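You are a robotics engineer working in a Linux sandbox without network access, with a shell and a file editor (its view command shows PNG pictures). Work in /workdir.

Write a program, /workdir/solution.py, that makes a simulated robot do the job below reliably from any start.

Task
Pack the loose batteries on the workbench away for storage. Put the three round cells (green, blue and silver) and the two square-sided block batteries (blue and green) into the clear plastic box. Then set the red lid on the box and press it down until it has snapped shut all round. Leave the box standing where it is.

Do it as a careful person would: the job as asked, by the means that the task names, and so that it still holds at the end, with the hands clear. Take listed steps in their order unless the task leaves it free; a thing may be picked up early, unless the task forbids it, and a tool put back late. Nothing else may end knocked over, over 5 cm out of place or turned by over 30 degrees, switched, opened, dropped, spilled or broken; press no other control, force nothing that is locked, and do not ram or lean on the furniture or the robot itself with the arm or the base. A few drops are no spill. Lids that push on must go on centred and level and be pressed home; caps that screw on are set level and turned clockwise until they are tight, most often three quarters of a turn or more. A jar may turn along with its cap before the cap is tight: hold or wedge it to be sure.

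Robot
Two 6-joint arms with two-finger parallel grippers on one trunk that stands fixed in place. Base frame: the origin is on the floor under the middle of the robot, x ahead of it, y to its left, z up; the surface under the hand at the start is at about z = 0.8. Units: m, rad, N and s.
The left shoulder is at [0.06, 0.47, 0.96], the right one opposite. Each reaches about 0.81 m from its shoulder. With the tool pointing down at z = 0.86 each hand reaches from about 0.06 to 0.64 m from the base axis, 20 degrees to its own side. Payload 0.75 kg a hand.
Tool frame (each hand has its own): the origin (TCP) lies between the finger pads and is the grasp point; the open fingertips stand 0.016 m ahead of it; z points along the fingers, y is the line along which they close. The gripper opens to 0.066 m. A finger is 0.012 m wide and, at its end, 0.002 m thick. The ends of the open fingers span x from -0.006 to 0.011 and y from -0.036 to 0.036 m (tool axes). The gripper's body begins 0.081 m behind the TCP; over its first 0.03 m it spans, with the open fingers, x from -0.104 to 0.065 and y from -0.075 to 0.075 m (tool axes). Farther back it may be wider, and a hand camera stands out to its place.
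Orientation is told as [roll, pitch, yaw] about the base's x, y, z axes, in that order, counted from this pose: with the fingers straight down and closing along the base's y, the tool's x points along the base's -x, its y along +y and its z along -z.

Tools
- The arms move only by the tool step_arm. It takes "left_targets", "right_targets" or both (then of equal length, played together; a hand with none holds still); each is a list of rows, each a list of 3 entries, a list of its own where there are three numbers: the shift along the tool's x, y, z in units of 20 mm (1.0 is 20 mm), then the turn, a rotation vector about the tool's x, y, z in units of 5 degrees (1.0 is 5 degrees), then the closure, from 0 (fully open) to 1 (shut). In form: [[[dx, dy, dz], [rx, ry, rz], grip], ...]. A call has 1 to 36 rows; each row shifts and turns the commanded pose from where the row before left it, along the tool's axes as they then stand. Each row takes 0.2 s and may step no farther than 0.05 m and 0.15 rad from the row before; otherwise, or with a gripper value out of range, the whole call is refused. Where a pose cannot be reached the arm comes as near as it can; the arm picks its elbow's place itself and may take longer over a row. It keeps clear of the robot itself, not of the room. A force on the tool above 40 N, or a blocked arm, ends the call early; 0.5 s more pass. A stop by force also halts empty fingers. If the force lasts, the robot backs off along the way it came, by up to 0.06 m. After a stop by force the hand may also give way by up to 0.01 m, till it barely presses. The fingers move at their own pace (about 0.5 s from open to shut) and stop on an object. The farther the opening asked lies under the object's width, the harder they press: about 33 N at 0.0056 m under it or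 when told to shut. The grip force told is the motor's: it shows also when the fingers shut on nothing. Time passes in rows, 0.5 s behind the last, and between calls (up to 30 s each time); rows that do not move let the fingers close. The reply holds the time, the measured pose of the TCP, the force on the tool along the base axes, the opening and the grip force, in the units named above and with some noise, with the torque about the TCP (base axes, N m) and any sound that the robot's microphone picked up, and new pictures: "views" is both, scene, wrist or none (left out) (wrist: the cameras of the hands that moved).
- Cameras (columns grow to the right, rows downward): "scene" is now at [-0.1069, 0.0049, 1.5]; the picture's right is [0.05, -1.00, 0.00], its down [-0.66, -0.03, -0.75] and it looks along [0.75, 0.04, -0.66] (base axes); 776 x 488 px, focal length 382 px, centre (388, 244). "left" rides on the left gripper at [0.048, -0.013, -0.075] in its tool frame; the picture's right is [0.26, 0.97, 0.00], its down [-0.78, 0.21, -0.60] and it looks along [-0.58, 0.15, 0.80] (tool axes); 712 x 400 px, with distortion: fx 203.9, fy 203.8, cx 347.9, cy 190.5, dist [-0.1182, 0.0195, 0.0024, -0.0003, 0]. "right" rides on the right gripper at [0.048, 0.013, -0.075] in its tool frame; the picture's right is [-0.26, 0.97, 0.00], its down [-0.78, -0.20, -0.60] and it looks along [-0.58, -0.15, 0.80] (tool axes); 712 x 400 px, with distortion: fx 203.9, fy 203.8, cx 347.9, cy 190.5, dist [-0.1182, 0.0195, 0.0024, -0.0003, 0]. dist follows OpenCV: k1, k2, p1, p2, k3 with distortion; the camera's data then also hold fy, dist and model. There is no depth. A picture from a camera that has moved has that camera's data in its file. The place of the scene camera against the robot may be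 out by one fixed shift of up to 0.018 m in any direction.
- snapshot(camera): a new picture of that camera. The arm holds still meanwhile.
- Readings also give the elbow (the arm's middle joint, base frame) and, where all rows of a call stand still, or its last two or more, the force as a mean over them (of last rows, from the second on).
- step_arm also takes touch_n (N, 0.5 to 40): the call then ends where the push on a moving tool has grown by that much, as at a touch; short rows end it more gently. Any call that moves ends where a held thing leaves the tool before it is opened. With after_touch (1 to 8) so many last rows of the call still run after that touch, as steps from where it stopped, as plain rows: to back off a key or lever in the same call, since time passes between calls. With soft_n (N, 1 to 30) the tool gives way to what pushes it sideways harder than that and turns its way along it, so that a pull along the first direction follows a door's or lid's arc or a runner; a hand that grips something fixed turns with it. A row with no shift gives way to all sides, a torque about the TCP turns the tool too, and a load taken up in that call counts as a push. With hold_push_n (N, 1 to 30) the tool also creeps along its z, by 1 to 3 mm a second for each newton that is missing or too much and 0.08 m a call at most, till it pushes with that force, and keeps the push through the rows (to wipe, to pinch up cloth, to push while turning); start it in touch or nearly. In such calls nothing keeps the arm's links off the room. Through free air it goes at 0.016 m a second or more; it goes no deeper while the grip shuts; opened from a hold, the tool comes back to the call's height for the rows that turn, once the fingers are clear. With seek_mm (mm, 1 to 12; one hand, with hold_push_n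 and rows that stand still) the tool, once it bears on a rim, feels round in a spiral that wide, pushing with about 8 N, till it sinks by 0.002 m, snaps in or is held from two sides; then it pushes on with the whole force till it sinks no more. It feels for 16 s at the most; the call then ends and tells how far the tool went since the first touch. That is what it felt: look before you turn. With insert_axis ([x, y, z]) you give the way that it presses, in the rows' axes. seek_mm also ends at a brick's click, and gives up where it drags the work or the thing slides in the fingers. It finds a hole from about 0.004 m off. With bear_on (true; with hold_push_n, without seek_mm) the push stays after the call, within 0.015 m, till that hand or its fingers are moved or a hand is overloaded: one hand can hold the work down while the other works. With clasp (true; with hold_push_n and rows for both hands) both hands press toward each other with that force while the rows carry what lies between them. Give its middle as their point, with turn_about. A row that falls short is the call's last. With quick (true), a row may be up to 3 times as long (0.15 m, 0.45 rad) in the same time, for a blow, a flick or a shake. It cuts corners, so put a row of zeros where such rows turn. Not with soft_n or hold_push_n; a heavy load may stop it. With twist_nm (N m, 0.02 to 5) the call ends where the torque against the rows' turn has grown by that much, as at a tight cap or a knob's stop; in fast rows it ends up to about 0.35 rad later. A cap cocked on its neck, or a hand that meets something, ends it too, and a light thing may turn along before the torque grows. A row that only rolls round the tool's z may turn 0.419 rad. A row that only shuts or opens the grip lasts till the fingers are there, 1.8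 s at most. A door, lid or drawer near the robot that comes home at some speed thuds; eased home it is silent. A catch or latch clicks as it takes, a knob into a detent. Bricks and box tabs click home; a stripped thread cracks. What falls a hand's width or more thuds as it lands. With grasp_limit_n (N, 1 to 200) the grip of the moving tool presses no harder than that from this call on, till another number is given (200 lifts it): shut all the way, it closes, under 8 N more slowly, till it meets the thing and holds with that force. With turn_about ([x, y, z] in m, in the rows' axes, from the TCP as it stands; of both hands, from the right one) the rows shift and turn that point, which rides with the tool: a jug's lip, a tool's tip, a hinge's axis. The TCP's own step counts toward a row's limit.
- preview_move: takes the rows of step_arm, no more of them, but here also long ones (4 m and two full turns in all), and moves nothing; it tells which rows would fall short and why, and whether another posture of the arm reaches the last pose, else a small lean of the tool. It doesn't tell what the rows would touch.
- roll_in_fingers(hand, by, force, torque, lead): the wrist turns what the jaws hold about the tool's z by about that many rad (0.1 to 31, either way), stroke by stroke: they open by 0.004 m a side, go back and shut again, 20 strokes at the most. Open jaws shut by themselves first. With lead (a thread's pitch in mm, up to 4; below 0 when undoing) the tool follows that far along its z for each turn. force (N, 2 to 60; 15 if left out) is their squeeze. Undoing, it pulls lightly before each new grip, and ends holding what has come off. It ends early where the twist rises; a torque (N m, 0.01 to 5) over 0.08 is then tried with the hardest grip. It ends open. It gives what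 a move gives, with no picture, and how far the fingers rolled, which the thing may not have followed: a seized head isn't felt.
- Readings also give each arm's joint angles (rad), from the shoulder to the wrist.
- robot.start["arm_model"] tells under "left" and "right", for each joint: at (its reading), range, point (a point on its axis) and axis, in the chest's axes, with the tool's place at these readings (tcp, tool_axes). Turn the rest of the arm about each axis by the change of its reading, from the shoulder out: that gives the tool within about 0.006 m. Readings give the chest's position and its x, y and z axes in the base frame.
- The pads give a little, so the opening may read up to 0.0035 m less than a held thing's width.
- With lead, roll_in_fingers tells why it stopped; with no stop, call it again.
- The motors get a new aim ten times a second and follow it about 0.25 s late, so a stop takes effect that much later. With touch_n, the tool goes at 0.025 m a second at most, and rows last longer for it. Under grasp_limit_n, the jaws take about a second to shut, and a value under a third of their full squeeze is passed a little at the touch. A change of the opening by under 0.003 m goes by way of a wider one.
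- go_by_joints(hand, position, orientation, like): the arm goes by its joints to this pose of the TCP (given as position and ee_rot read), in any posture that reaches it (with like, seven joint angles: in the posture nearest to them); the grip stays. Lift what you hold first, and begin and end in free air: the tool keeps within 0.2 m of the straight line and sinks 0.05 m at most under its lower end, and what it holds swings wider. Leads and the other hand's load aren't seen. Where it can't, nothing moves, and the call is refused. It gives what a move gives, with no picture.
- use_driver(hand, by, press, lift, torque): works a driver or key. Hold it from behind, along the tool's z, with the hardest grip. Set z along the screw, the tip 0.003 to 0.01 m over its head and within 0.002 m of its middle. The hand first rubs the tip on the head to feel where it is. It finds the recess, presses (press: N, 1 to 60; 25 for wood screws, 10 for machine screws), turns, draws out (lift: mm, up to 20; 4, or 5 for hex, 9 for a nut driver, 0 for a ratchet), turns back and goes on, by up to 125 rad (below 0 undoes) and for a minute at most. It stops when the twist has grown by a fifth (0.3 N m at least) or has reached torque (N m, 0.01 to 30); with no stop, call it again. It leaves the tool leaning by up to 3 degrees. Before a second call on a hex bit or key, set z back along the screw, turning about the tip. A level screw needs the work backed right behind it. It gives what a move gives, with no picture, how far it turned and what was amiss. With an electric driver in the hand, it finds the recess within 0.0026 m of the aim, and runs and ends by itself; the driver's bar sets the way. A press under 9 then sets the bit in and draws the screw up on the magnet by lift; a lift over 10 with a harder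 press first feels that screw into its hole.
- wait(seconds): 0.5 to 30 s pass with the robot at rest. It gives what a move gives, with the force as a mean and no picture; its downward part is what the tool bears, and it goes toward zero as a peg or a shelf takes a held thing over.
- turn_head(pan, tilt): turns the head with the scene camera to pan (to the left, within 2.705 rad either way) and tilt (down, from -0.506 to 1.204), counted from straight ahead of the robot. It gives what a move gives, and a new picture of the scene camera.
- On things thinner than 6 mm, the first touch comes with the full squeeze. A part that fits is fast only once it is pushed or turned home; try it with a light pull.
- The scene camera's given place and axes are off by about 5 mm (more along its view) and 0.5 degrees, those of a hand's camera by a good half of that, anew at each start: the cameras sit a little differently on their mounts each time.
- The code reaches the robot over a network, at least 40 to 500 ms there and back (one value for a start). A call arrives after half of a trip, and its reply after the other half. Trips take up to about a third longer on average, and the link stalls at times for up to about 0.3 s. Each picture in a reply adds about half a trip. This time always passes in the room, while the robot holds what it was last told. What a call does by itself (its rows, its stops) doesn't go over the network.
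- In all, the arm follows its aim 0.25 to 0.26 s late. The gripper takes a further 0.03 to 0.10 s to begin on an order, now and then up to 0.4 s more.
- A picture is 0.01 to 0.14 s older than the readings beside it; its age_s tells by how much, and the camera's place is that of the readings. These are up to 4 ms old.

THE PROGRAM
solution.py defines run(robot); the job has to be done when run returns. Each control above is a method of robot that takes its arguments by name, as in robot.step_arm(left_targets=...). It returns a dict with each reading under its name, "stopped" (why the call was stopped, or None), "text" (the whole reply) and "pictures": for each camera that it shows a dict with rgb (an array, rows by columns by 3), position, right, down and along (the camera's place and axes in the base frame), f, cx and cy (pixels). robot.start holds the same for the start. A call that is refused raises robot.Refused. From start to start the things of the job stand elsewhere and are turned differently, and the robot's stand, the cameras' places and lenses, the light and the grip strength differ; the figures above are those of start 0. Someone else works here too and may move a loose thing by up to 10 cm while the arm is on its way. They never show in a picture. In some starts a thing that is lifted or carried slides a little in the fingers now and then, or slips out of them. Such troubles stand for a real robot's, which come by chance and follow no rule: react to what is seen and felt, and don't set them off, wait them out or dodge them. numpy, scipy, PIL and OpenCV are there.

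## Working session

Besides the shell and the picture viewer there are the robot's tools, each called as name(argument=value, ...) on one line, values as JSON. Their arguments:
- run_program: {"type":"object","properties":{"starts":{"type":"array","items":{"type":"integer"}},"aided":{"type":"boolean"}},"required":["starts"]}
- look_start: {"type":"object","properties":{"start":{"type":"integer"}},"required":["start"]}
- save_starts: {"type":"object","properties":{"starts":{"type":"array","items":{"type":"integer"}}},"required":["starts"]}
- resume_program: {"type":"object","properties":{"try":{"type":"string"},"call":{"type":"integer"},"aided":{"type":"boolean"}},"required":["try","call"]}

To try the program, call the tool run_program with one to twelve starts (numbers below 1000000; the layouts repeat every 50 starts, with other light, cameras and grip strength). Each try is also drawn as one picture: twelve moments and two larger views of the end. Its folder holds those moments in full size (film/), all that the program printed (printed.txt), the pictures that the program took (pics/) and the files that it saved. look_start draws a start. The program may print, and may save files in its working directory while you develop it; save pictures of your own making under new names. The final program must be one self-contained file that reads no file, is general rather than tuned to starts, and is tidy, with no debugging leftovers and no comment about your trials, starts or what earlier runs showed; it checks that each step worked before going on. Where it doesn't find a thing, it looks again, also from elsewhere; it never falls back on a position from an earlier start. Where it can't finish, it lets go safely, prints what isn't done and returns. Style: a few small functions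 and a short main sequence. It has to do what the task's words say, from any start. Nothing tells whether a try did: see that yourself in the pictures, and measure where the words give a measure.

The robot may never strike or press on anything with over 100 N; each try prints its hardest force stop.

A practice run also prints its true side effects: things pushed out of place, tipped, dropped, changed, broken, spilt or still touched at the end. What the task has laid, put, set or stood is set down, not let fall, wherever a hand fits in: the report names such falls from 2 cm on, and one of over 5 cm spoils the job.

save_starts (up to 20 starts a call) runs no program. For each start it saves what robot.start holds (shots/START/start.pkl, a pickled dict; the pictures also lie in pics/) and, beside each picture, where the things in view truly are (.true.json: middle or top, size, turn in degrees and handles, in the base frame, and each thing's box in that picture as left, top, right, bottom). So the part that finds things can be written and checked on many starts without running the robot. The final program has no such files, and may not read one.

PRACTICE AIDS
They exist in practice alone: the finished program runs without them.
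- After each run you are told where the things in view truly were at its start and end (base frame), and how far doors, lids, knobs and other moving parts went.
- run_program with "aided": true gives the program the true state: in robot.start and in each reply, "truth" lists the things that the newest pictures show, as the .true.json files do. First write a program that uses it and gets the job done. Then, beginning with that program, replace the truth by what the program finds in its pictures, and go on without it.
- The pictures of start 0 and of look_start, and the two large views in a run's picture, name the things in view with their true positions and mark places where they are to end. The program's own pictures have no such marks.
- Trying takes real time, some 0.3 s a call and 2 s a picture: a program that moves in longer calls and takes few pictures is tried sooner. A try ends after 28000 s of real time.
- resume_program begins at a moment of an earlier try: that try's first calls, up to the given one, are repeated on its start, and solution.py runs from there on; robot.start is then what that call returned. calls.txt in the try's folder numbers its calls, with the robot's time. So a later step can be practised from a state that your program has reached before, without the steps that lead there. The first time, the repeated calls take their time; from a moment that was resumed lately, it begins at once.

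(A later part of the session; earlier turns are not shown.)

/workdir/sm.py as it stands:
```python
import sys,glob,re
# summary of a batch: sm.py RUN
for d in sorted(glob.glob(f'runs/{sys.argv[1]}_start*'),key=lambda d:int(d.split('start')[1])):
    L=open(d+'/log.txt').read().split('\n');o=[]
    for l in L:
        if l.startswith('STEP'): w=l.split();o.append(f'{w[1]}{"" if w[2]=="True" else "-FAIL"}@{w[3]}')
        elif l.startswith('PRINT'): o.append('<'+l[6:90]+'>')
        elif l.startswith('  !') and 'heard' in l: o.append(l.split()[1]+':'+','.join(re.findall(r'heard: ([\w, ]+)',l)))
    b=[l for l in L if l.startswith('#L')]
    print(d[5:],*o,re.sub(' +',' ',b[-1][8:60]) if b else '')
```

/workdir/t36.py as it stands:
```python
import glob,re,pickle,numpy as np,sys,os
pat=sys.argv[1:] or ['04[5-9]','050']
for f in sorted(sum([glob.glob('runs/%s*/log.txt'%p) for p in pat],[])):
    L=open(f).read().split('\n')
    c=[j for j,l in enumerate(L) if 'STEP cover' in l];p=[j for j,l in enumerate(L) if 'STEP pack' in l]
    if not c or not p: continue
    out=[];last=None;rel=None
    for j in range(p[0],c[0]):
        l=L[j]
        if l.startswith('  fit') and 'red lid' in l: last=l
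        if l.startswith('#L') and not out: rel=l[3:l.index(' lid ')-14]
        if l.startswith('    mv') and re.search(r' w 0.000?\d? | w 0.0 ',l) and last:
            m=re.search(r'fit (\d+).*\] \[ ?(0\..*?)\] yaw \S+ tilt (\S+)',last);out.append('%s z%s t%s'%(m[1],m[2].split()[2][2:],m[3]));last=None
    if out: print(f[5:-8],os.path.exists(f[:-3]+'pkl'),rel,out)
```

run_program(starts=[200,201,203,205,207,208,211,212,215,216,217,218], aided=true)

```text
start 200: the program ran to its end; ended at 804 s after 392 calls; force stops 0; side effects: none; picture: runs/081_start200/film.png
truly, at the start (base frame, m): green rechargeable cell middle [0.5, 0.1, 0.807], turned 0.0 degrees; clear spares box middle [0.382, -0.017, 0.83], turned -171.0 degrees; blue rechargeable cell middle [0.44, 0.1, 0.807], turned 0.0 degrees; silver rechargeable cell middle [0.38, 0.1, 0.807], turned 0.0 degrees; block battery middle [0.545, 0.098, 0.824], turned -146.0 degrees; block battery middle [0.363, -0.104, 0.824], turned 168.0 degrees; lid middle [0.41, -0.24, 0.85], turned -90.0 degrees; steel parts dish middle [0.41, -0.24, 0.821], turned -90.0 degrees; red spare board middle [0.6, 0.095, 0.804], turned -79.0 degrees; soldering iron cord middle [0.628, -0.045, 0.808]; brass wool tip cleaner middle [0.66, -0.215, 0.814], turned -90.0 degrees; touch stylus middle [0.681, 0.231, 0.804], turned 104.0 degrees; circuit board with a cold joint middle [0.65, -0.33, 0.806], turned -84.0 degrees; black spare board middle [0.595, 0.405, 0.804], turned -116.0 degrees
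truly, at the end (base frame, m): green rechargeable cell middle [0.404, -0.013, 0.811], turned 11.0 degrees; clear spares box middle [0.39, -0.018, 0.83], turned -171.0 degrees; blue rechargeable cell middle [0.428, -0.009, 0.811], turned 10.0 degrees; silver rechargeable cell middle [0.443, -0.009, 0.811], turned 10.0 degrees; purple spare board middle [0.595, -0.505, 0.804], turned -113.0 degrees; steel parts dish middle [0.409, -0.24, 0.821], turned -88.0 degrees; black spare board middle [0.595, 0.405, 0.804], turned -116.0 degrees; pliers middle [0.681, -0.572, 0.807], turned 2.0 degrees; parts scale tare button middle [0.624, -0.725, 0.819], slid to -0.0 (shut 0.0, open 0.002); circuit board with a cold joint middle [0.65, -0.33, 0.806], turned -84.0 degrees
truly, parts that move: parts scale tare button slides from 0 (shut) to 2 (open) mm: -0 at the start, -0 to -0 on the way, -0 at the end; soldering station switch turns from -10 (shut) to 10 (open) degrees: -10 at the start, -10 to -10 on the way, -10 at the end; heat dial turns from -125 (shut) to 125 (open) degrees: -125 at the start, -125 to -125 on the way, -125 at the end; fume fan switch turns from -10 (shut) to 10 (open) degrees: -10 at the start, -10 to -10 on the way, -10 at the end

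start 201: the program ran to its end; ended at 800 s after 385 calls; force stops 0; side effects: none; picture: runs/081_start201/film.png
truly, at the start (base frame, m): green rechargeable cell middle [0.4, 0.2, 0.807], turned 0.0 degrees; clear spares box middle [0.291, 0.062, 0.83], turned 54.0 degrees; blue rechargeable cell middle [0.34, 0.2, 0.807], turned 0.0 degrees; silver rechargeable cell middle [0.28, 0.2, 0.807], turned 0.0 degrees; block battery middle [0.449, 0.159, 0.824], turned 173.0 degrees; block battery middle [0.413, -0.002, 0.824], turned -159.0 degrees; lid middle [0.31, -0.14, 0.85], turned -90.0 degrees; steel parts dish middle [0.31, -0.14, 0.821], turned -90.0 degrees; soldering iron cord middle [0.528, 0.055, 0.808]; brass wool tip cleaner middle [0.56, -0.115, 0.814], turned -90.0 degrees; red spare board middle [0.5, 0.195, 0.804], turned -79.0 degrees; soldering iron middle [0.65, -0.035, 0.838], turned 90.0 degrees; circuit board with a cold joint middle [0.55, -0.23, 0.806], turned -84.0 degrees; heat dial middle [0.63, 0.1, 0.83], turned to -125.0 degrees (shut -125.0, open 125.0); solder reel middle [0.645, -0.115, 0.813], turned -77.0 degrees; soldering station switch middle [0.634, 0.138, 0.827], turned to -10.0 degrees (shut -10.0, open 10.0)
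truly, at the end (base frame, m): clear spares box middle [0.291, 0.06, 0.83], turned 54.0 degrees; black spare board middle [0.495, 0.505, 0.804], turned -116.0 degrees; purple spare board middle [0.495, -0.405, 0.804], turned -113.0 degrees; marker pen middle [0.56, 0.43, 0.809], turned -20.0 degrees; pliers middle [0.581, -0.471, 0.807], turned 2.0 degrees; parts scale middle [0.61, -0.57, 0.809], turned -90.0 degrees; touch stylus middle [0.581, 0.331, 0.804], turned 104.0 degrees; stub aerial middle [0.647, 0.433, 0.804], turned 14.0 degrees; usb extender middle [0.681, 0.452, 0.804], turned -17.0 degrees; flux pen middle [0.604, -0.313, 0.807], turned -97.0 degrees; red spare board middle [0.5, 0.195, 0.804], turned -79.0 degrees; circuit board with a cold joint middle [0.55, -0.23, 0.806], turned -84.0 degrees
truly, parts that move: heat dial turns from -125 (shut) to 125 (open) degrees: -125 at the start, -125 to -125 on the way, -125 at the end; soldering station switch turns from -10 (shut) to 10 (open) degrees: -10 at the start, -10 to -10 on the way, -10 at the end; parts scale tare button slides from 0 (shut) to 2 (open) mm: -0 at the start, -0 to -0 on the way, -0 at the end

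start 203: the program ran to its end; ended at 1322 s after 587 calls; force stops 0; side effects: none; picture: runs/081_start203/film.png
truly, at the start (base frame, m): green rechargeable cell middle [0.4, 0.2, 0.807], turned 0.0 degrees; clear spares box middle [0.28, 0.025, 0.83], turned 4.0 degrees; blue rechargeable cell middle [0.34, 0.2, 0.807], turned 0.0 degrees; silver rechargeable cell middle [0.28, 0.2, 0.807], turned 0.0 degrees; block battery middle [0.37, 0.131, 0.824], turned -96.0 degrees; block battery middle [0.419, 0.018, 0.824], turned -156.0 degrees; lid middle [0.31, -0.14, 0.85], turned -90.0 degrees; steel parts dish middle [0.31, -0.14, 0.821], turned -90.0 degrees; large nut middle [0.488, -0.09, 0.803], turned -90.0 degrees; red spare board middle [0.5, 0.195, 0.804], turned -79.0 degrees; large washer middle [0.503, -0.125, 0.801], turned -10.0 degrees; wing nut middle [0.508, -0.165, 0.807], turned -50.0 degrees; touch stylus middle [0.581, 0.331, 0.804], turned 104.0 degrees; soldering iron cord middle [0.528, 0.055, 0.808]; brass wool tip cleaner middle [0.56, -0.115, 0.814], turned -90.0 degrees; marker pen middle [0.56, 0.43, 0.809], turned -20.0 degrees
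truly, at the end (base frame, m): green rechargeable cell middle [0.288, 0.03, 0.811], turned 14.0 degrees; clear spares box middle [0.283, 0.03, 0.83], turned 3.0 degrees; black spare board middle [0.495, 0.505, 0.804], turned -116.0 degrees; purple spare board middle [0.495, -0.405, 0.804], turned -113.0 degrees; pliers middle [0.581, -0.471, 0.807], turned 2.0 degrees; marker pen middle [0.56, 0.43, 0.809], turned -20.0 degrees; parts scale middle [0.61, -0.57, 0.809], turned -90.0 degrees; touch stylus middle [0.581, 0.331, 0.804], turned 104.0 degrees; stub aerial middle [0.647, 0.433, 0.804], turned 14.0 degrees; flux pen middle [0.604, -0.313, 0.807], turned -97.0 degrees; usb extender middle [0.681, 0.451, 0.804], turned -17.0 degrees; circuit board with a cold joint middle [0.55, -0.23, 0.806], turned -84.0 degrees; red spare board middle [0.5, 0.195, 0.804], turned -79.0 degrees
truly, parts that move: heat dial turns from -125 (shut) to 125 (open) degrees: -125 at the start, -125 to -125 on the way, -125 at the end; soldering station switch turns from -10 (shut) to 10 (open) degrees: -10 at the start, -10 to -10 on the way, -10 at the end; charger spring contact slides from 0 (shut) to 4 (open) mm: -0 at the start, -0 to -0 on the way, -0 at the end; fan rotor turns from 0 (shut) to 360 (open) degrees: -0 at the start, -0 to -0 on the way, -0 at the end; parts scale tare button slides from 0 (shut) to 2 (open) mm: -0 at the start, -0 to -0 on the way, -0 at the end
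pack: the fingers missed the silver cell
cover: the red lid slipped out of the fingers

start 205: the program ran to its end; ended at 958 s after 393 calls; force stops 0; side effects: none; picture: runs/081_start205/film.png
truly, at the start (base frame, m): green rechargeable cell middle [0.45, 0.15, 0.807], turned 0.0 degrees; clear spares box middle [0.317, 0.013, 0.83], turned -82.0 degrees; blue rechargeable cell middle [0.39, 0.15, 0.807], turned 0.0 degrees; silver rechargeable cell middle [0.33, 0.15, 0.807], turned 0.0 degrees; block battery middle [0.444, 0.0, 0.824], turned -56.0 degrees; block battery middle [0.418, -0.057, 0.824], turned -175.0 degrees; lid middle [0.36, -0.19, 0.85], turned -90.0 degrees; steel parts dish middle [0.36, -0.19, 0.821], turned -90.0 degrees; red spare board middle [0.55, 0.145, 0.804], turned -79.0 degrees; soldering iron cord middle [0.578, 0.005, 0.808]; touch stylus middle [0.631, 0.281, 0.804], turned 104.0 degrees; cross screwdriver middle [0.69, 0.205, 0.815], turned -6.0 degrees; heat dial middle [0.68, 0.05, 0.83], turned to -125.0 degrees (shut -125.0, open 125.0); marker pen middle [0.61, 0.38, 0.809], turned -20.0 degrees; black spare board middle [0.545, 0.455, 0.804], turned -116.0 degrees
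truly, at the end (base frame, m): clear spares box middle [0.315, 0.003, 0.83], turned -81.0 degrees; purple spare board middle [0.545, -0.455, 0.804], turned -113.0 degrees; black spare board middle [0.545, 0.455, 0.804], turned -116.0 degrees; pliers middle [0.631, -0.521, 0.807], turned 2.0 degrees; marker pen middle [0.61, 0.38, 0.809], turned -20.0 degrees; steel parts dish middle [0.36, -0.19, 0.821], turned -90.0 degrees; parts scale middle [0.66, -0.62, 0.809], turned -90.0 degrees; circuit board with a cold joint middle [0.6, -0.28, 0.806], turned -84.0 degrees; flux pen middle [0.654, -0.363, 0.807], turned -97.0 degrees
truly, parts that move: heat dial turns from -125 (shut) to 125 (open) degrees: -125 at the start, -125 to -125 on the way, -125 at the end; parts scale tare button slides from 0 (shut) to 2 (open) mm: -0 at the start, -0 to -0 on the way, -0 at the end; soldering station switch turns from -10 (shut) to 10 (open) degrees: -10 at the start, -10 to -10 on the way, -10 at the end
pack: the fingers missed the green cell

start 207: the program ran to its end; ended at 720 s after 326 calls; force stops 0; side effects: none; picture: runs/081_start207/film.png
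truly, at the start (base frame, m): green rechargeable cell middle [0.45, 0.1, 0.807], turned 0.0 degrees; clear spares box middle [0.326, -0.036, 0.83], turned 117.0 degrees; blue rechargeable cell middle [0.39, 0.1, 0.807], turned 0.0 degrees; silver rechargeable cell middle [0.33, 0.1, 0.807], turned 0.0 degrees; block battery middle [0.467, 0.006, 0.824], turned 14.0 degrees; block battery middle [0.434, -0.065, 0.824], turned -11.0 degrees; lid middle [0.36, -0.24, 0.85], turned -90.0 degrees; steel parts dish middle [0.36, -0.24, 0.821], turned -90.0 degrees; red spare board middle [0.55, 0.095, 0.804], turned -79.0 degrees; soldering iron cord middle [0.578, -0.045, 0.808]; brass wool tip cleaner middle [0.61, -0.215, 0.814], turned -90.0 degrees; touch stylus middle [0.631, 0.231, 0.804], turned 104.0 degrees; soldering iron middle [0.7, -0.135, 0.838], turned 90.0 degrees; circuit board with a cold joint middle [0.6, -0.33, 0.806], turned -84.0 degrees; marker pen middle [0.61, 0.33, 0.809], turned -20.0 degrees; cross screwdriver middle [0.69, 0.155, 0.815], turned -6.0 degrees
truly, at the end (base frame, m): clear spares box middle [0.335, -0.036, 0.83], turned 116.0 degrees; purple spare board middle [0.545, -0.505, 0.804], turned -113.0 degrees; black spare board middle [0.545, 0.405, 0.804], turned -116.0 degrees; steel parts dish middle [0.36, -0.24, 0.821], turned -89.0 degrees; pliers middle [0.631, -0.571, 0.807], turned 2.0 degrees; circuit board with a cold joint middle [0.6, -0.33, 0.806], turned -84.0 degrees; wing nut middle [0.558, -0.265, 0.807], turned -50.0 degrees; marker pen middle [0.61, 0.33, 0.809], turned -20.0 degrees; flux pen middle [0.654, -0.413, 0.807], turned -97.0 degrees; parts scale middle [0.66, -0.67, 0.809], turned -90.0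 degrees; large washer middle [0.553, -0.225, 0.801], turned -10.0 degrees
truly, parts that move: parts scale tare button slides from 0 (shut) to 2 (open) mm: -0 at the start, -0 to -0 on the way, -0 at the end; soldering station switch turns from -10 (shut) to 10 (open) degrees: -10 at the start, -10 to -10 on the way, -10 at the end; heat dial turns from -125 (shut) to 125 (open) degrees: -125 at the start, -125 to -125 on the way, -125 at the end

start 208: the program ran to its end; ended at 723 s after 320 calls; force stops 0; side effects: none; picture: runs/081_start208/film.png
truly, at the start (base frame, m): green rechargeable cell middle [0.5, 0.1, 0.807], turned 0.0 degrees; clear spares box middle [0.39, -0.05, 0.83], turned -90.0 degrees; blue rechargeable cell middle [0.44, 0.1, 0.807], turned 0.0 degrees; silver rechargeable cell middle [0.38, 0.1, 0.807], turned 0.0 degrees; block battery middle [0.49, -0.032, 0.824], turned 47.0 degrees; block battery middle [0.527, -0.235, 0.824], turned -71.0 degrees; lid middle [0.41, -0.24, 0.85], turned -90.0 degrees; steel parts dish middle [0.41, -0.24, 0.821], turned -90.0 degrees; brass wool tip cleaner middle [0.66, -0.215, 0.814], turned -90.0 degrees; circuit board with a cold joint middle [0.65, -0.33, 0.806], turned -84.0 degrees; soldering iron cord middle [0.628, -0.045, 0.808]; soldering iron middle [0.75, -0.135, 0.838], turned 90.0 degrees
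truly, at the end (base frame, m): clear spares box middle [0.389, -0.047, 0.83], turned -90.0 degrees; silver rechargeable cell middle [0.387, -0.099, 0.811], turned 83.0 degrees; purple spare board middle [0.595, -0.505, 0.804], turned -113.0 degrees; steel parts dish middle [0.41, -0.24, 0.821], turned -90.0 degrees; black spare board middle [0.595, 0.405, 0.804], turned -116.0 degrees; pliers middle [0.681, -0.572, 0.807], turned 2.0 degrees; circuit board with a cold joint middle [0.65, -0.33, 0.806], turned -84.0 degrees
truly, parts that move: heat dial turns from -125 (shut) to 125 (open) degrees: -125 at the start, -125 to -125 on the way, -125 at the end; soldering station switch turns from -10 (shut) to 10 (open) degrees: -10 at the start, -10 to -10 on the way, -10 at the end; parts scale tare button slides from 0 (shut) to 2 (open) mm: -0 at the start, -0 to -0 on the way, -0 at the end

start 211: the program ran to its end; ended at 760 s after 318 calls; force stops 0; side effects: none; picture: runs/081_start211/film.png
truly, at the start (base frame, m): green rechargeable cell middle [0.4, 0.2, 0.807], turned 0.0 degrees; clear spares box middle [0.322, 0.068, 0.83], turned 90.0 degrees; blue rechargeable cell middle [0.34, 0.2, 0.807], turned 0.0 degrees; silver rechargeable cell middle [0.28, 0.2, 0.807], turned 0.0 degrees; block battery middle [0.461, 0.194, 0.824], turned -19.0 degrees; block battery middle [0.437, 0.024, 0.824], turned -83.0 degrees; lid middle [0.31, -0.14, 0.85], turned -90.0 degrees; steel parts dish middle [0.31, -0.14, 0.821], turned -90.0 degrees; red spare board middle [0.5, 0.195, 0.804], turned -79.0 degrees; soldering iron cord middle [0.528, 0.055, 0.808]; brass wool tip cleaner middle [0.56, -0.115, 0.814], turned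 -90.0 degrees; touch stylus middle [0.581, 0.331, 0.804], turned 104.0 degrees; soldering iron middle [0.65, -0.035, 0.838], turned 90.0 degrees; circuit board with a cold joint middle [0.55, -0.23, 0.806], turned -84.0 degrees; marker pen middle [0.56, 0.43, 0.809], turned -20.0 degrees; cross screwdriver middle [0.64, 0.255, 0.815], turned -6.0 degrees
truly, at the end (base frame, m): clear spares box middle [0.325, 0.05, 0.83], turned 93.0 degrees; black spare board middle [0.495, 0.505, 0.804], turned -116.0 degrees; parts scale tare button middle [0.524, -0.625, 0.819], slid to -0.0 (shut 0.0, open 0.002); purple spare board middle [0.495, -0.405, 0.804], turned -113.0 degrees; pliers middle [0.581, -0.471, 0.807], turned 2.0 degrees; marker pen middle [0.56, 0.43, 0.809], turned -20.0 degrees; parts scale middle [0.61, -0.57, 0.809], turned -90.0 degrees; touch stylus middle [0.581, 0.331, 0.804], turned 104.0 degrees; stub aerial middle [0.647, 0.433, 0.804], turned 14.0 degrees; flux pen middle [0.604, -0.313, 0.807], turned -97.0 degrees; usb extender middle [0.681, 0.452, 0.804], turned -17.0 degrees; circuit board with a cold joint middle [0.55, -0.23, 0.806], turned -84.0 degrees
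truly, parts that move: parts scale tare button slides from 0 (shut) to 2 (open) mm: -0 at the start, -0 to -0 on the way, -0 at the end; heat dial turns from -125 (shut) to 125 (open) degrees: -125 at the start, -125 to -125 on the way, -125 at the end; soldering station switch turns from -10 (shut) to 10 (open) degrees: -10 at the start, -10 to -10 on the way, -10 at the end; charger spring contact slides from 0 (shut) to 4 (open) mm: -0 at the start, -0 to -0 on the way, -0 at the end

start 212: the program ran to its end; ended at 747 s after 343 calls; force stops 0; side effects: none; picture: runs/081_start212/film.png
truly, at the start (base frame, m): green rechargeable cell middle [0.5, 0.15, 0.807], turned 0.0 degrees; clear spares box middle [0.39, 0.0, 0.83], turned -90.0 degrees; blue rechargeable cell middle [0.44, 0.15, 0.807], turned 0.0 degrees; silver rechargeable cell middle [0.38, 0.15, 0.807], turned 0.0 degrees; block battery middle [0.531, 0.031, 0.824], turned 138.0 degrees; block battery middle [0.473, 0.032, 0.824], turned 92.0 degrees; lid middle [0.41, -0.19, 0.85], turned -90.0 degrees; steel parts dish middle [0.41, -0.19, 0.821], turned -90.0 degrees; red spare board middle [0.6, 0.145, 0.804], turned -79.0 degrees; soldering iron cord middle [0.628, 0.005, 0.808]; brass wool tip cleaner middle [0.66, -0.165, 0.814], turned -90.0 degrees; circuit board with a cold joint middle [0.65, -0.28, 0.806], turned -84.0 degrees; soldering iron middle [0.75, -0.085, 0.838], turned 90.0 degrees
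truly, at the end (base frame, m): clear spares box middle [0.392, -0.004, 0.83], turned -92.0 degrees; purple spare board middle [0.595, -0.455, 0.804], turned -113.0 degrees; black spare board middle [0.595, 0.455, 0.804], turned -116.0 degrees; steel parts dish middle [0.41, -0.19, 0.821], turned -89.0 degrees; pliers middle [0.681, -0.521, 0.807], turned 2.0 degrees; marker pen middle [0.66, 0.38, 0.809], turned -20.0 degrees
truly, parts that move: parts scale tare button slides from 0 (shut) to 2 (open) mm: -0 at the start, -0 to -0 on the way, -0 at the end; heat dial turns from -125 (shut) to 125 (open) degrees: -125 at the start, -125 to -125 on the way, -125 at the end; soldering station switch turns from -10 (shut) to 10 (open) degrees: -10 at the start, -10 to -10 on the way, -10 at the end

start 215: the program ran to its end; ended at 1091 s after 437 calls; force stops 0; side effects: none; picture: runs/081_start215/film.png
truly, at the start (base frame, m): green rechargeable cell middle [0.45, 0.2, 0.807], turned 0.0 degrees; clear spares box middle [0.337, 0.098, 0.83], turned -10.0 degrees; blue rechargeable cell middle [0.39, 0.2, 0.807], turned 0.0 degrees; silver rechargeable cell middle [0.33, 0.2, 0.807], turned 0.0 degrees; block battery middle [0.507, -0.013, 0.824], turned -78.0 degrees; block battery middle [0.433, -0.022, 0.824], turned -178.0 degrees; lid middle [0.36, -0.14, 0.85], turned -90.0 degrees; steel parts dish middle [0.36, -0.14, 0.821], turned -90.0 degrees; red spare board middle [0.55, 0.195, 0.804], turned -79.0 degrees; touch stylus middle [0.631, 0.331, 0.804], turned 104.0 degrees; marker pen middle [0.61, 0.43, 0.809], turned -20.0 degrees; black spare board middle [0.545, 0.505, 0.804], turned -116.0 degrees; large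 nut middle [0.538, -0.09, 0.803], turned -90.0 degrees; cross screwdriver middle [0.69, 0.255, 0.815], turned -6.0 degrees; large washer middle [0.553, -0.125, 0.801], turned -10.0 degrees; wing nut middle [0.558, -0.165, 0.807], turned -50.0 degrees
truly, at the end (base frame, m): clear spares box middle [0.353, 0.084, 0.83], turned -10.0 degrees; black spare board middle [0.545, 0.505, 0.804], turned -116.0 degrees; parts scale tare button middle [0.574, -0.625, 0.819], slid to -0.0 (shut 0.0, open 0.002); purple spare board middle [0.545, -0.405, 0.804], turned -113.0 degrees; marker pen middle [0.61, 0.43, 0.809], turned -20.0 degrees; pliers middle [0.631, -0.471, 0.807], turned 2.0 degrees; parts scale middle [0.66, -0.57, 0.809], turned -90.0 degrees; touch stylus middle [0.631, 0.331, 0.804], turned 104.0 degrees; stub aerial middle [0.697, 0.433, 0.804], turned 14.0 degrees
truly, parts that move: parts scale tare button slides from 0 (shut) to 2 (open) mm: -0 at the start, -0 to -0 on the way, -0 at the end; soldering station switch turns from -10 (shut) to 10 (open) degrees: -10 at the start, -10 to -10 on the way, -10 at the end; heat dial turns from -125 (shut) to 125 (open) degrees: -125 at the start, -125 to -125 on the way, -125 at the end; fume fan switch turns from -10 (shut) to 10 (open) degrees: -10 at the start, -10 to -10 on the way, -10 at the end

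start 216: the program ran to its end; ended at 1006 s after 464 calls; force stops 0; side effects: none; picture: runs/081_start216/film.png
truly, at the start (base frame, m): green rechargeable cell middle [0.45, 0.15, 0.807], turned 0.0 degrees; clear spares box middle [0.339, -0.036, 0.83], turned -175.0 degrees; blue rechargeable cell middle [0.39, 0.15, 0.807], turned 0.0 degrees; silver rechargeable cell middle [0.33, 0.15, 0.807], turned 0.0 degrees; block battery middle [0.395, 0.066, 0.824], turned 24.0 degrees; block battery middle [0.49, -0.119, 0.824], turned 59.0 degrees; lid middle [0.36, -0.19, 0.85], turned -90.0 degrees; steel parts dish middle [0.36, -0.19, 0.821], turned -90.0 degrees; red spare board middle [0.55, 0.145, 0.804], turned -79.0 degrees; soldering iron cord middle [0.578, 0.005, 0.808]; touch stylus middle [0.631, 0.281, 0.804], turned 104.0 degrees; heat dial middle [0.68, 0.05, 0.83], turned to -125.0 degrees (shut -125.0, open 125.0); cross screwdriver middle [0.69, 0.205, 0.815], turned -6.0 degrees; marker pen middle [0.61, 0.38, 0.809], turned -20.0 degrees; brass wool tip cleaner middle [0.61, -0.165, 0.814], turned -90.0 degrees
truly, at the end (base frame, m): clear spares box middle [0.345, -0.04, 0.83], turned -175.0 degrees; purple spare board middle [0.545, -0.455, 0.804], turned -113.0 degrees; black spare board middle [0.545, 0.455, 0.804], turned -116.0 degrees; pliers middle [0.631, -0.522, 0.807], turned 2.0 degrees; marker pen middle [0.61, 0.38, 0.809], turned -20.0 degrees; steel parts dish middle [0.362, -0.187, 0.821], turned -89.0 degrees; parts scale middle [0.66, -0.62, 0.809], turned -90.0 degrees; circuit board with a cold joint middle [0.6, -0.28, 0.806], turned -84.0 degrees
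truly, parts that move: heat dial turns from -125 (shut) to 125 (open) degrees: -125 at the start, -125 to -125 on the way, -125 at the end; parts scale tare button slides from 0 (shut) to 2 (open) mm: -0 at the start, -0 to -0 on the way, -0 at the end; soldering station switch turns from -10 (shut) to 10 (open) degrees: -10 at the start, -10 to -10 on the way, -10 at the end
pack: the fingers missed the green cell

start 217: the program ran to its end; ended at 1221 s after 489 calls; force stops 0; side effects: none; picture: runs/081_start217/film.png
truly, at the start (base frame, m): green rechargeable cell middle [0.5, 0.1, 0.807], turned 0.0 degrees; clear spares box middle [0.386, -0.037, 0.83], turned 147.0 degrees; blue rechargeable cell middle [0.44, 0.1, 0.807], turned 0.0 degrees; silver rechargeable cell middle [0.38, 0.1, 0.807], turned 0.0 degrees; block battery middle [0.549, -0.026, 0.824], turned -44.0 degrees; block battery middle [0.51, -0.159, 0.824], turned 100.0 degrees; lid middle [0.41, -0.24, 0.85], turned -90.0 degrees; steel parts dish middle [0.41, -0.24, 0.821], turned -90.0 degrees; red spare board middle [0.6, 0.095, 0.804], turned -79.0 degrees; soldering iron cord middle [0.628, -0.045, 0.808]; touch stylus middle [0.681, 0.231, 0.804], turned 104.0 degrees; brass wool tip cleaner middle [0.66, -0.215, 0.814], turned -90.0 degrees
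truly, at the end (base frame, m): clear spares box middle [0.381, -0.029, 0.83], turned 146.0 degrees; blue rechargeable cell middle [0.417, -0.05, 0.811], turned 166.0 degrees; silver rechargeable cell middle [0.43, -0.055, 0.811], turned 166.0 degrees; block battery middle [0.361, 0.0, 0.828], turned -34.0 degrees; purple spare board middle [0.595, -0.505, 0.804], turned -113.0 degrees; steel parts dish middle [0.41, -0.24, 0.821], turned -90.0 degrees; black spare board middle [0.595, 0.405, 0.804], turned -116.0 degrees; pliers middle [0.681, -0.571, 0.807], turned 2.0 degrees; parts scale tare button middle [0.624, -0.725, 0.819], slid to -0.0 (shut 0.0, open 0.002)
truly, parts that move: parts scale tare button slides from 0 (shut) to 2 (open) mm: -0 at the start, -0 to -0 on the way, -0 at the end; heat dial turns from -125 (shut) to 125 (open) degrees: -125 at the start, -125 to -125 on the way, -125 at the end; soldering station switch turns from -10 (shut) to 10 (open) degrees: -10 at the start, -10 to -10 on the way, -10 at the end; fume fan switch turns from -10 (shut) to 10 (open) degrees: -10 at the start, -10 to -10 on the way, -10 at the end
pack: the fingers missed the green cell
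pack: the green block slipped out of the fingers

start 218: the program ran to its end; ended at 959 s after 445 calls; force stops 0; side effects: none; picture: runs/081_start218/film.png
truly, at the start (base frame, m): green rechargeable cell middle [0.4, 0.2, 0.807], turned 0.0 degrees; clear spares box middle [0.287, 0.042, 0.83], turned -2.0 degrees; blue rechargeable cell middle [0.34, 0.2, 0.807], turned 0.0 degrees; silver rechargeable cell middle [0.28, 0.2, 0.807], turned 0.0 degrees; block battery middle [0.46, 0.021, 0.824], turned -26.0 degrees; block battery middle [0.463, -0.042, 0.824], turned 139.0 degrees; lid middle [0.31, -0.14, 0.85], turned -90.0 degrees; steel parts dish middle [0.31, -0.14, 0.821], turned -90.0 degrees; soldering iron cord middle [0.528, 0.055, 0.808]; red spare board middle [0.5, 0.195, 0.804], turned -79.0 degrees; brass wool tip cleaner middle [0.56, -0.115, 0.814], turned -90.0 degrees; circuit board with a cold joint middle [0.55, -0.23, 0.806], turned -84.0 degrees; soldering iron middle [0.65, -0.035, 0.838], turned 90.0 degrees; heat dial middle [0.63, 0.1, 0.83], turned to -125.0 degrees (shut -125.0, open 125.0); soldering station switch middle [0.634, 0.138, 0.827], turned to -10.0 degrees (shut -10.0, open 10.0); touch stylus middle [0.581, 0.331, 0.804], turned 104.0 degrees
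truly, at the end (base frame, m): clear spares box middle [0.297, 0.032, 0.83], turned -1.0 degrees; black spare board middle [0.495, 0.505, 0.804], turned -116.0 degrees; parts scale tare button middle [0.524, -0.625, 0.819], slid to -0.0 (shut 0.0, open 0.002); purple spare board middle [0.495, -0.405, 0.804], turned -113.0 degrees; marker pen middle [0.56, 0.43, 0.809], turned -20.0 degrees; pliers middle [0.581, -0.471, 0.807], turned 2.0 degrees; parts scale middle [0.61, -0.57, 0.809], turned -90.0 degrees; touch stylus middle [0.581, 0.331, 0.804], turned 104.0 degrees; stub aerial middle [0.647, 0.433, 0.804], turned 14.0 degrees; flux pen middle [0.604, -0.313, 0.807], turned -97.0 degrees; usb extender middle [0.681, 0.451, 0.804], turned -17.0 degrees; circuit board with a cold joint middle [0.55, -0.23, 0.806], turned -84.0 degrees
truly, parts that move: heat dial turns from -125 (shut) to 125 (open) degrees: -125 at the start, -125 to -125 on the way, -125 at the end; soldering station switch turns from -10 (shut) to 10 (open) degrees: -10 at the start, -10 to -10 on the way, -10 at the end; parts scale tare button slides from 0 (shut) to 2 (open) mm: -0 at the start, -0 to -0 on the way, -0 at the end; fume fan switch turns from -10 (shut) to 10 (open) degrees: -10 at the start, -10 to -10 on the way, -10 at the end
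pack: the fingers missed the blue cell
```

```bash
cd /workdir && python3 sm.py 081 && python3 t36.py 081
```

```text
081_start200 survey@60 pack@197 cover@360 363:snap press@392 rest@392 [ 0. 0. 29.] dyaw 0.0 tilt 0 [0.851, 0.868] lid [0.
081_start201 survey@60 pack@191 cover@355 359:snap press@385 rest@385 [ 0. 0. 29.] dyaw 0.0 tilt 0 [0.851, 0.868] lid [0.
081_start203 survey@60 <70 pack: the fingers missed the silver cell> pack@233 <379 cover: the red lid slipped out of the fingers> cover@557 561:snap press@587 rest@587 [ 0. 0. 29.] dyaw 0.0 tilt 0 [0.851, 0.868] lid [0.
081_start205 survey@60 <142 pack: the fingers missed the green cell> pack@251 cover@359 364:snap press@393 rest@393 [ 0. 0. 29.] dyaw 0.0 tilt 0 [0.851, 0.868] lid [0.
081_start207 survey@60 pack@199 cover@292 296:snap press@326 rest@326 [ 0. 0. 29.] dyaw 0.0 tilt 0 [0.851, 0.868] lid [0.
081_start208 survey@58 pack@192 cover@288 291:snap press@320 rest@320 [ 0. 0. 29.] dyaw 0.0 tilt 0 [0.851, 0.868] lid [0.
081_start211 survey@59 pack@195 cover@289 292:snap press@318 rest@318 [ 0. 0. 29.] dyaw 0.0 tilt 0 [0.851, 0.868] lid [0.
081_start212 survey@59 pack@192 cover@310 313:snap press@343 rest@343 [ 0. 0. 29.] dyaw -1.0 tilt 0 [0.851, 0.868] lid [0
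081_start215 survey@60 pack@199 cover@406 409:snap press@437 rest@437 [ 0. 0. 29.] dyaw 0.0 tilt 0 [0.851, 0.868] lid [0.
081_start216 survey@60 <125 pack: the fingers missed the green cell> pack@240 cover@432 435:snap press@464 rest@464 [ 0. 0. 29.] dyaw 0.0 tilt 0 [0.851, 0.868] lid [0.
081_start217 survey@58 <129 pack: the fingers missed the green cell> <220 pack: the green block slipped out of the fingers> pack@272 cover@458 461:snap press@489 rest@489 [ 0. 0. 29.] dyaw -1.0 tilt 0 [0.851, 0.868] lid [0
081_start218 survey@58 <94 pack: the fingers missed the blue cell> pack@234 cover@411 417:snap press@445 rest@445 [ 0. 0. 29.] dyaw 0.0 tilt 0 [0.851, 0.868] lid [0.
081_start203 True  [-2.8  3.2 43. ] dyaw 1.0 tilt 4  ['368 z8855 t4.7']
081_start215 True  [-1.3  1.8 36. ] dyaw 0.0 tilt 6  ['380 z8649 t3.9']
081_start216 True  [ 1.  -0.1 34. ] dyaw 1.0 tilt 4  ['405 z8637 t4.2']
081_start217 True  [-0.8 -0.6 35. ] dyaw 0.0 tilt  ['433 z8653 t3.9']
```

```bash
cd /workdir && for r in runs/081_*; do echo ${r#runs/081_} $(grep -A1 "STEP pack" $r/log.txt | tail -1 | grep -oE "\('(green|blue|silver|block)[^)]*\)" | tr -d "'," | tr '\n' ' '); done; awk '/fit 360/,/STEP cover/' runs/081_start203/log.txt | grep -E "^  fit|PRINT|STEP|^#L|heard|loc .*box|mv 37" | sed -E 's/ q \[[^]]*\]//; s/ t [0-9.]+$//; s/ dish .*//; s/ by \[[^]]*\] \[[^]]*\]//; s/\] \[[^]]*\] F/] F/; s/\[.[0-9]+\/.*//' | cut -c1-140 | uniq | head -70
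```

```text
start200 (green [-14 -2 11] 1 90) (blue r [-39 -2 11] 0 90) (silver [-54 0 11] 0 90) (block0 [-173 -88 53] 25 0) (block1 [18 -7 28] -60 0)
start201 (green [-10 1 11] -10 90) (blue r [-37 3 11] 0 90) (silver [-53 -1 11] 4 90) (block0 [17 7 28] 61 0) (block1 [27 -135 52] -32 0)
start203 (green [5 0 11] 11 90) (blue r [34 3 11] 1 90) (silver [49 0 11] 0 90) (block0 [-23 0 28] 89 0) (block1 [142 -16 52] 20 0)
start205 (green [6 0 11] -10 90) (blue r [36 -6 11] -9 90) (silver [51 -3 11] -9 90) (block0 [-15 1 28] 89 0) (block1 [81 94 56] 87 1)
start207 (green [-11 3 11] -9 90) (blue r [-37 -1 11] 0 90) (silver [-53 0 11] -1 90) (block0 [-72 -84 55] 55 0) (block1 [13 -6 28] -90 0)
start208 (green [5 -2 11] 10 90) (blue r [27 2 11] 5 90) (silver [52 -2 11] -7 90) (block0 [-14 -1 28] -90 0) (block1 [191 137 56] 18 1)
start211 (green [-14 0 11] -10 90) (blue r [-39 -1 11] -4 90) (silver [-53 2 11] -4 90) (block0 [134 -144 55] 71 0) (block1 [9 -5 28] -29 0)
start212 (green [11 -1 11] 1 90) (blue r [33 -2 11] -1 90) (silver [54 -3 11] -12 90) (block0 [-9 5 28] -90 0) (block1 [-7 2 97] -88 1)
start215 (green [5 1 11] 11 90) (blue r [30 3 11] 9 90) (silver [48 -2 11] 3 90) (block0 [115 -99 54] 11 0) (block1 [-45 -12 28] -30 0)
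start216 (green [-14 -2 11] 0 90) (blue r [-33 -4 11] 0 90) (silver [-52 2 11] -2 90) (block0 [6 8 28] -90 0) (block1 [-145 97 52] 54 0)
start217 (green [-16 0 11] 9 90) (blue r [-41 -1 11] 19 90) (silver [-55 -6 11] 19 90) (block0 [-18 -4 26] -1 90) (block1 [-277 72 39] 81 90)
start218 (green [9 0 11] 1 90) (blue r [36 0 11] 1 90) (silver [53 0 11] -1 90) (block0 [-14 2 28] -90 0) (block1 [175 -77 56] -38 0)
  fit 360 pic 104 red lid [0.2703 0.0266 0.9195] yaw -176.7 tilt 7.3 ERR [ 0.3  1.6 -0.5] 0.3 tt 7 s0.71
  loc 360 pic 104 clear box True 0.20 [0.2773 0.0272 0.8298] yaw 3.3 tilt 0.0 ERR [ 1.3  2.2 -0.2] -0.7 tt 0 
#L  [-7.8  3.6 55. ] dyaw 0.0 tilt 4 [0.87, 0.9] lid [0.268, 0.028, 0.885] 4.0 box [0.276, 0.025, 0.83] 4.0 0
  fit 368 pic 108 red lid [0.269  0.03   0.8855] yaw -175.6 tilt 4.7 ERR [-0.   2.  -0.5] 0.4 tt 5 s0.66
#L  [-5.8  2.4 52. ] dyaw 0.0 tilt 4 [0.867, 0.897] lid [0.27, 0.027, 0.882] 4.0 box [0.276, 0.025, 0.83] 4.0 0
    mv 371 r [ 0.3567 -0.0054  0.8958] e [-0.4 -0.6  3.5] F [-13.1, -9.9, 0.5] w 0.0156
#L  [-4.8  3.3 57. ] dyaw 0.0 tilt 5 [0.872, 0.902] lid [0.271, 0.028, 0.887] 4.0 box [0.276, 0.025, 0.83] 4.0 0
    mv 373 r [ 0.357  -0.0052  0.892 ] e [-0.1 -0.3 -0.3] F [1.8, 0.7, -3.0] w 0.0156
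#L  [-4.8  3.3 53. ] dyaw 0.0 tilt 4 [0.868, 0.898] lid [0.271, 0.028, 0.883] 4.0 box [0.276, 0.025, 0.83] 4.0 0
    mv 375 r [ 0.357  -0.0048  0.8818] e [-0.1  0.  -1.6] F [6.1, 4.3, -4.0] w 0.0155
#L  [-4.8  3.3 43. ] dyaw 0.0 tilt 4 [0.858, 0.888] lid [0.271, 0.028, 0.873] 4.0 box [0.276, 0.025, 0.83] 4.0 0
    mv 377 r [ 0.3611 -0.0044  0.882 ] e [-2.   0.1 -1.4] F [2.0, 1.0, -3.6] w 0.0155
#L  [-2.8  3.2 43. ] dyaw 1.0 tilt 4 [0.858, 0.889] lid [0.275, 0.029, 0.873] 4.0 box [0.278, 0.026, 0.83] 3.0 0
    mv 379 r [ 0.3637 -0.0029  0.8741] e [-1.2  0.1 -1.4] F [8.3, 5.5, -1.3] w 0.0
PRINT 379 cover: the red lid slipped out of the fingers
#L  [32.  76.4  8. ] dyaw -13.0 tilt 40 [0.8, 0.875] lid [0.306, 0.104, 0.838] -10.0 box [0.278, 0.026, 0.83] 3.0 0
  fit 405 pic 119 red lid [0.3065 0.1054 0.8385] yaw 170.2 tilt 39.7 ERR [0.5 1.4 0.5] 0.2 tt 40 s0.75
  loc 405 pic 119 clear box True 0.30 [0.2782 0.0279 0.8298] yaw 3.4 tilt 0.0 ERR [ 0.2  1.9 -0.2] 0.4 tt 0 
  fit 414 pic 121 red lid [0.3061 0.1055 0.8387] yaw 170.6 tilt 39.4 ERR [0.1 1.5 0.7] 0.6 tt 40 
#L  [32.  76.4  8. ] dyaw -13.0 tilt 40 [0.8, 0.875] lid [0.306, 0.104, 0.838] -10.0 box [0.278, 0.026, 0.83] 3.0 0
#L  [32.9 74.4  8. ] dyaw -13.0 tilt 40 [0.8, 0.876] lid [0.307, 0.102, 0.838] -10.0 box [0.278, 0.026, 0.83] 3.0 0
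#L  [ 27.5  65.7 115. ] dyaw -18.0 tilt 19 [0.911, 0.98] lid [0.302, 0.093, 0.945] -15.0 box [0.278, 0.026, 0.83] 3.0 0
#L  [-11.6   7.6 117. ] dyaw 55.0 tilt 19 [0.912, 0.982] lid [0.266, 0.033, 0.947] -122.0 box [0.278, 0.026, 0.83] 3.0 0
  fit 438 pic 130 red lid [0.2678 0.0335 0.9438] yaw 59.6 tilt 17.5 ERR [ 0.8  0.5 -4.2] 1.6 tt 20 s0.39
#L  [ -2.   -0.9 111. ] dyaw 59.0 tilt 4 [0.926, 0.956] lid [0.276, 0.025, 0.941] -118.0 box [0.278, 0.026, 0.83] 3.0 0
#L  [ -2.1  -1.9 113. ] dyaw 59.0 tilt 4 [0.929, 0.958] lid [0.276, 0.024, 0.943] -118.0 box [0.278, 0.026, 0.83] 3.0 0
#L  [-3.  -0.8 64. ] dyaw 59.0 tilt 4 [0.879, 0.909] lid [0.275, 0.025, 0.894] -118.0 box [0.278, 0.026, 0.83] 3.0 0
#L  [-2.  -0.9 48. ] dyaw 59.0 tilt 4 [0.863, 0.893] lid [0.276, 0.025, 0.878] -118.0 box [0.278, 0.026, 0.83] 3.0 0
#L  [-1.1 -0.9 49. ] dyaw 60.0 tilt 4 [0.864, 0.894] lid [0.277, 0.025, 0.879] -117.0 box [0.278, 0.026, 0.83] 3.0 0
#L  [-1.   0.1 39. ] dyaw 60.0 tilt 0 [0.861, 0.877] lid [0.277, 0.026, 0.869] -117.0 box [0.278, 0.026, 0.83] 3.0 0
  fit 473 pic 141 red lid [0.2771 0.0271 0.8695] yaw 62.6 tilt 0.0 ERR [0.1 1.1 0.5] -0.4 tt 0 s0.82
  loc 473 pic 141 clear box True 0.57 [0.2783 0.0278 0.8298] yaw 3.0 tilt 0.0 ERR [ 0.3  1.8 -0.2] 0.0 tt 0 
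  fit 479 pic 143 red lid [0.2769 0.0279 0.8679] yaw 62.8 tilt 0.7 ERR [-0.1  1.9 -1.1] -0.2 tt 0 
#L  [-1.   0.1 39. ] dyaw 60.0 tilt 0 [0.861, 0.877] lid [0.277, 0.026, 0.869] -117.0 box [0.278, 0.026, 0.83] 3.0 0
#L  [-2.   0.1 41. ] dyaw 59.0 tilt 2 [0.858, 0.883] lid [0.276, 0.026, 0.871] -118.0 box [0.278, 0.026, 0.83] 3.0 0
#L  [-6.9  1.4 65. ] dyaw 58.0 tilt 12 [0.872, 0.919] lid [0.271, 0.027, 0.895] -119.0 box [0.278, 0.026, 0.83] 3.0 0
#L  [-6.9  1.4 66. ] dyaw 58.0 tilt 12 [0.872, 0.919] lid [0.271, 0.027, 0.896] -119.0 box [0.278, 0.026, 0.83] 3.0 0
#L  [ -6.9   1.4 107. ] dyaw 58.0 tilt 11 [0.913, 0.96] lid [0.271, 0.027, 0.937] -119.0 box [0.278, 0.026, 0.83] 3.0 0
#L  [ -2.7   6.1 109. ] dyaw -2.0 tilt 11 [0.915, 0.962] lid [0.275, 0.032, 0.939] -179.0 box [0.278, 0.026, 0.83] 3.0 0
  fit 513 pic 159 red lid [0.2752 0.0337 0.9388] yaw 1.5 tilt 11.5 ERR [ 0.2  1.7 -0.2] 0.5 tt 11 s0.67
  loc 513 pic 159 clear box True 0.36 [0.2789 0.0266 0.8298] yaw 3.2 tilt 0.0 ERR [ 0.9  0.6 -0.2] 0.2 tt 0 
#L  [-4.2 -3.8 56. ] dyaw 0.0 tilt 5 [0.87, 0.901] lid [0.274, 0.022, 0.886] -177.0 box [0.278, 0.026, 0.83] 3.0 0
  fit 521 pic 163 red lid [0.2744 0.0236 0.8859] yaw 3.4 tilt 4.9 ERR [ 0.4  1.6 -0.1] 0.4 tt 5 s0.73
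#L  [-5.2 -2.7 52. ] dyaw 0.0 tilt 5 [0.866, 0.898] lid [0.273, 0.023, 0.882] -177.0 box [0.278, 0.026, 0.83] 3.0 0
#L  [-5.2 -2.7 43. ] dyaw 0.0 tilt 5 [0.857, 0.889] lid [0.273, 0.023, 0.873] -177.0 box [0.278, 0.026, 0.83] 3.0 0
#L  [-1.1 -0.9 42. ] dyaw 0.0 tilt 4 [0.857, 0.888] lid [0.279, 0.023, 0.872] -177.0 box [0.28, 0.024, 0.83] 3.0 0
#L  [-0.1 -1.  36. ] dyaw 0.0 tilt 8 [0.849, 0.884] lid [0.281, 0.023, 0.866] -177.0 box [0.281, 0.024, 0.83] 3.0 0
#L  [-0.1 -1.  37. ] dyaw 0.0 tilt 8 [0.849, 0.885] lid [0.282, 0.03, 0.867] -177.0 box [0.282, 0.031, 0.83] 3.0 0
#L  [-1.   0.1 37. ] dyaw 0.0 tilt 6 [0.849, 0.885] lid [0.282, 0.032, 0.867] -177.0 box [0.283, 0.032, 0.83] 3.0 0
#L  [ 0.  0. 31.] dyaw 0.0 tilt 0 [0.852, 0.869] lid [0.282, 0.031, 0.861] -177.0 box [0.282, 0.031, 0.83] 3.0 0
  fit 557 pic 175 red lid [0.2818 0.0329 0.861 ] yaw 2.7 tilt 0.2 ERR [-0.2  1.9  0. ] -0.3 tt 0 s0.81
  loc 557 pic 175 clear box True 0.10 [0.2835 0.0305 0.8298] yaw 2.7 tilt 0.0 ERR [ 1.5 -0.5 -0.2] -0.3 tt 0 
STEP cover True 557
```

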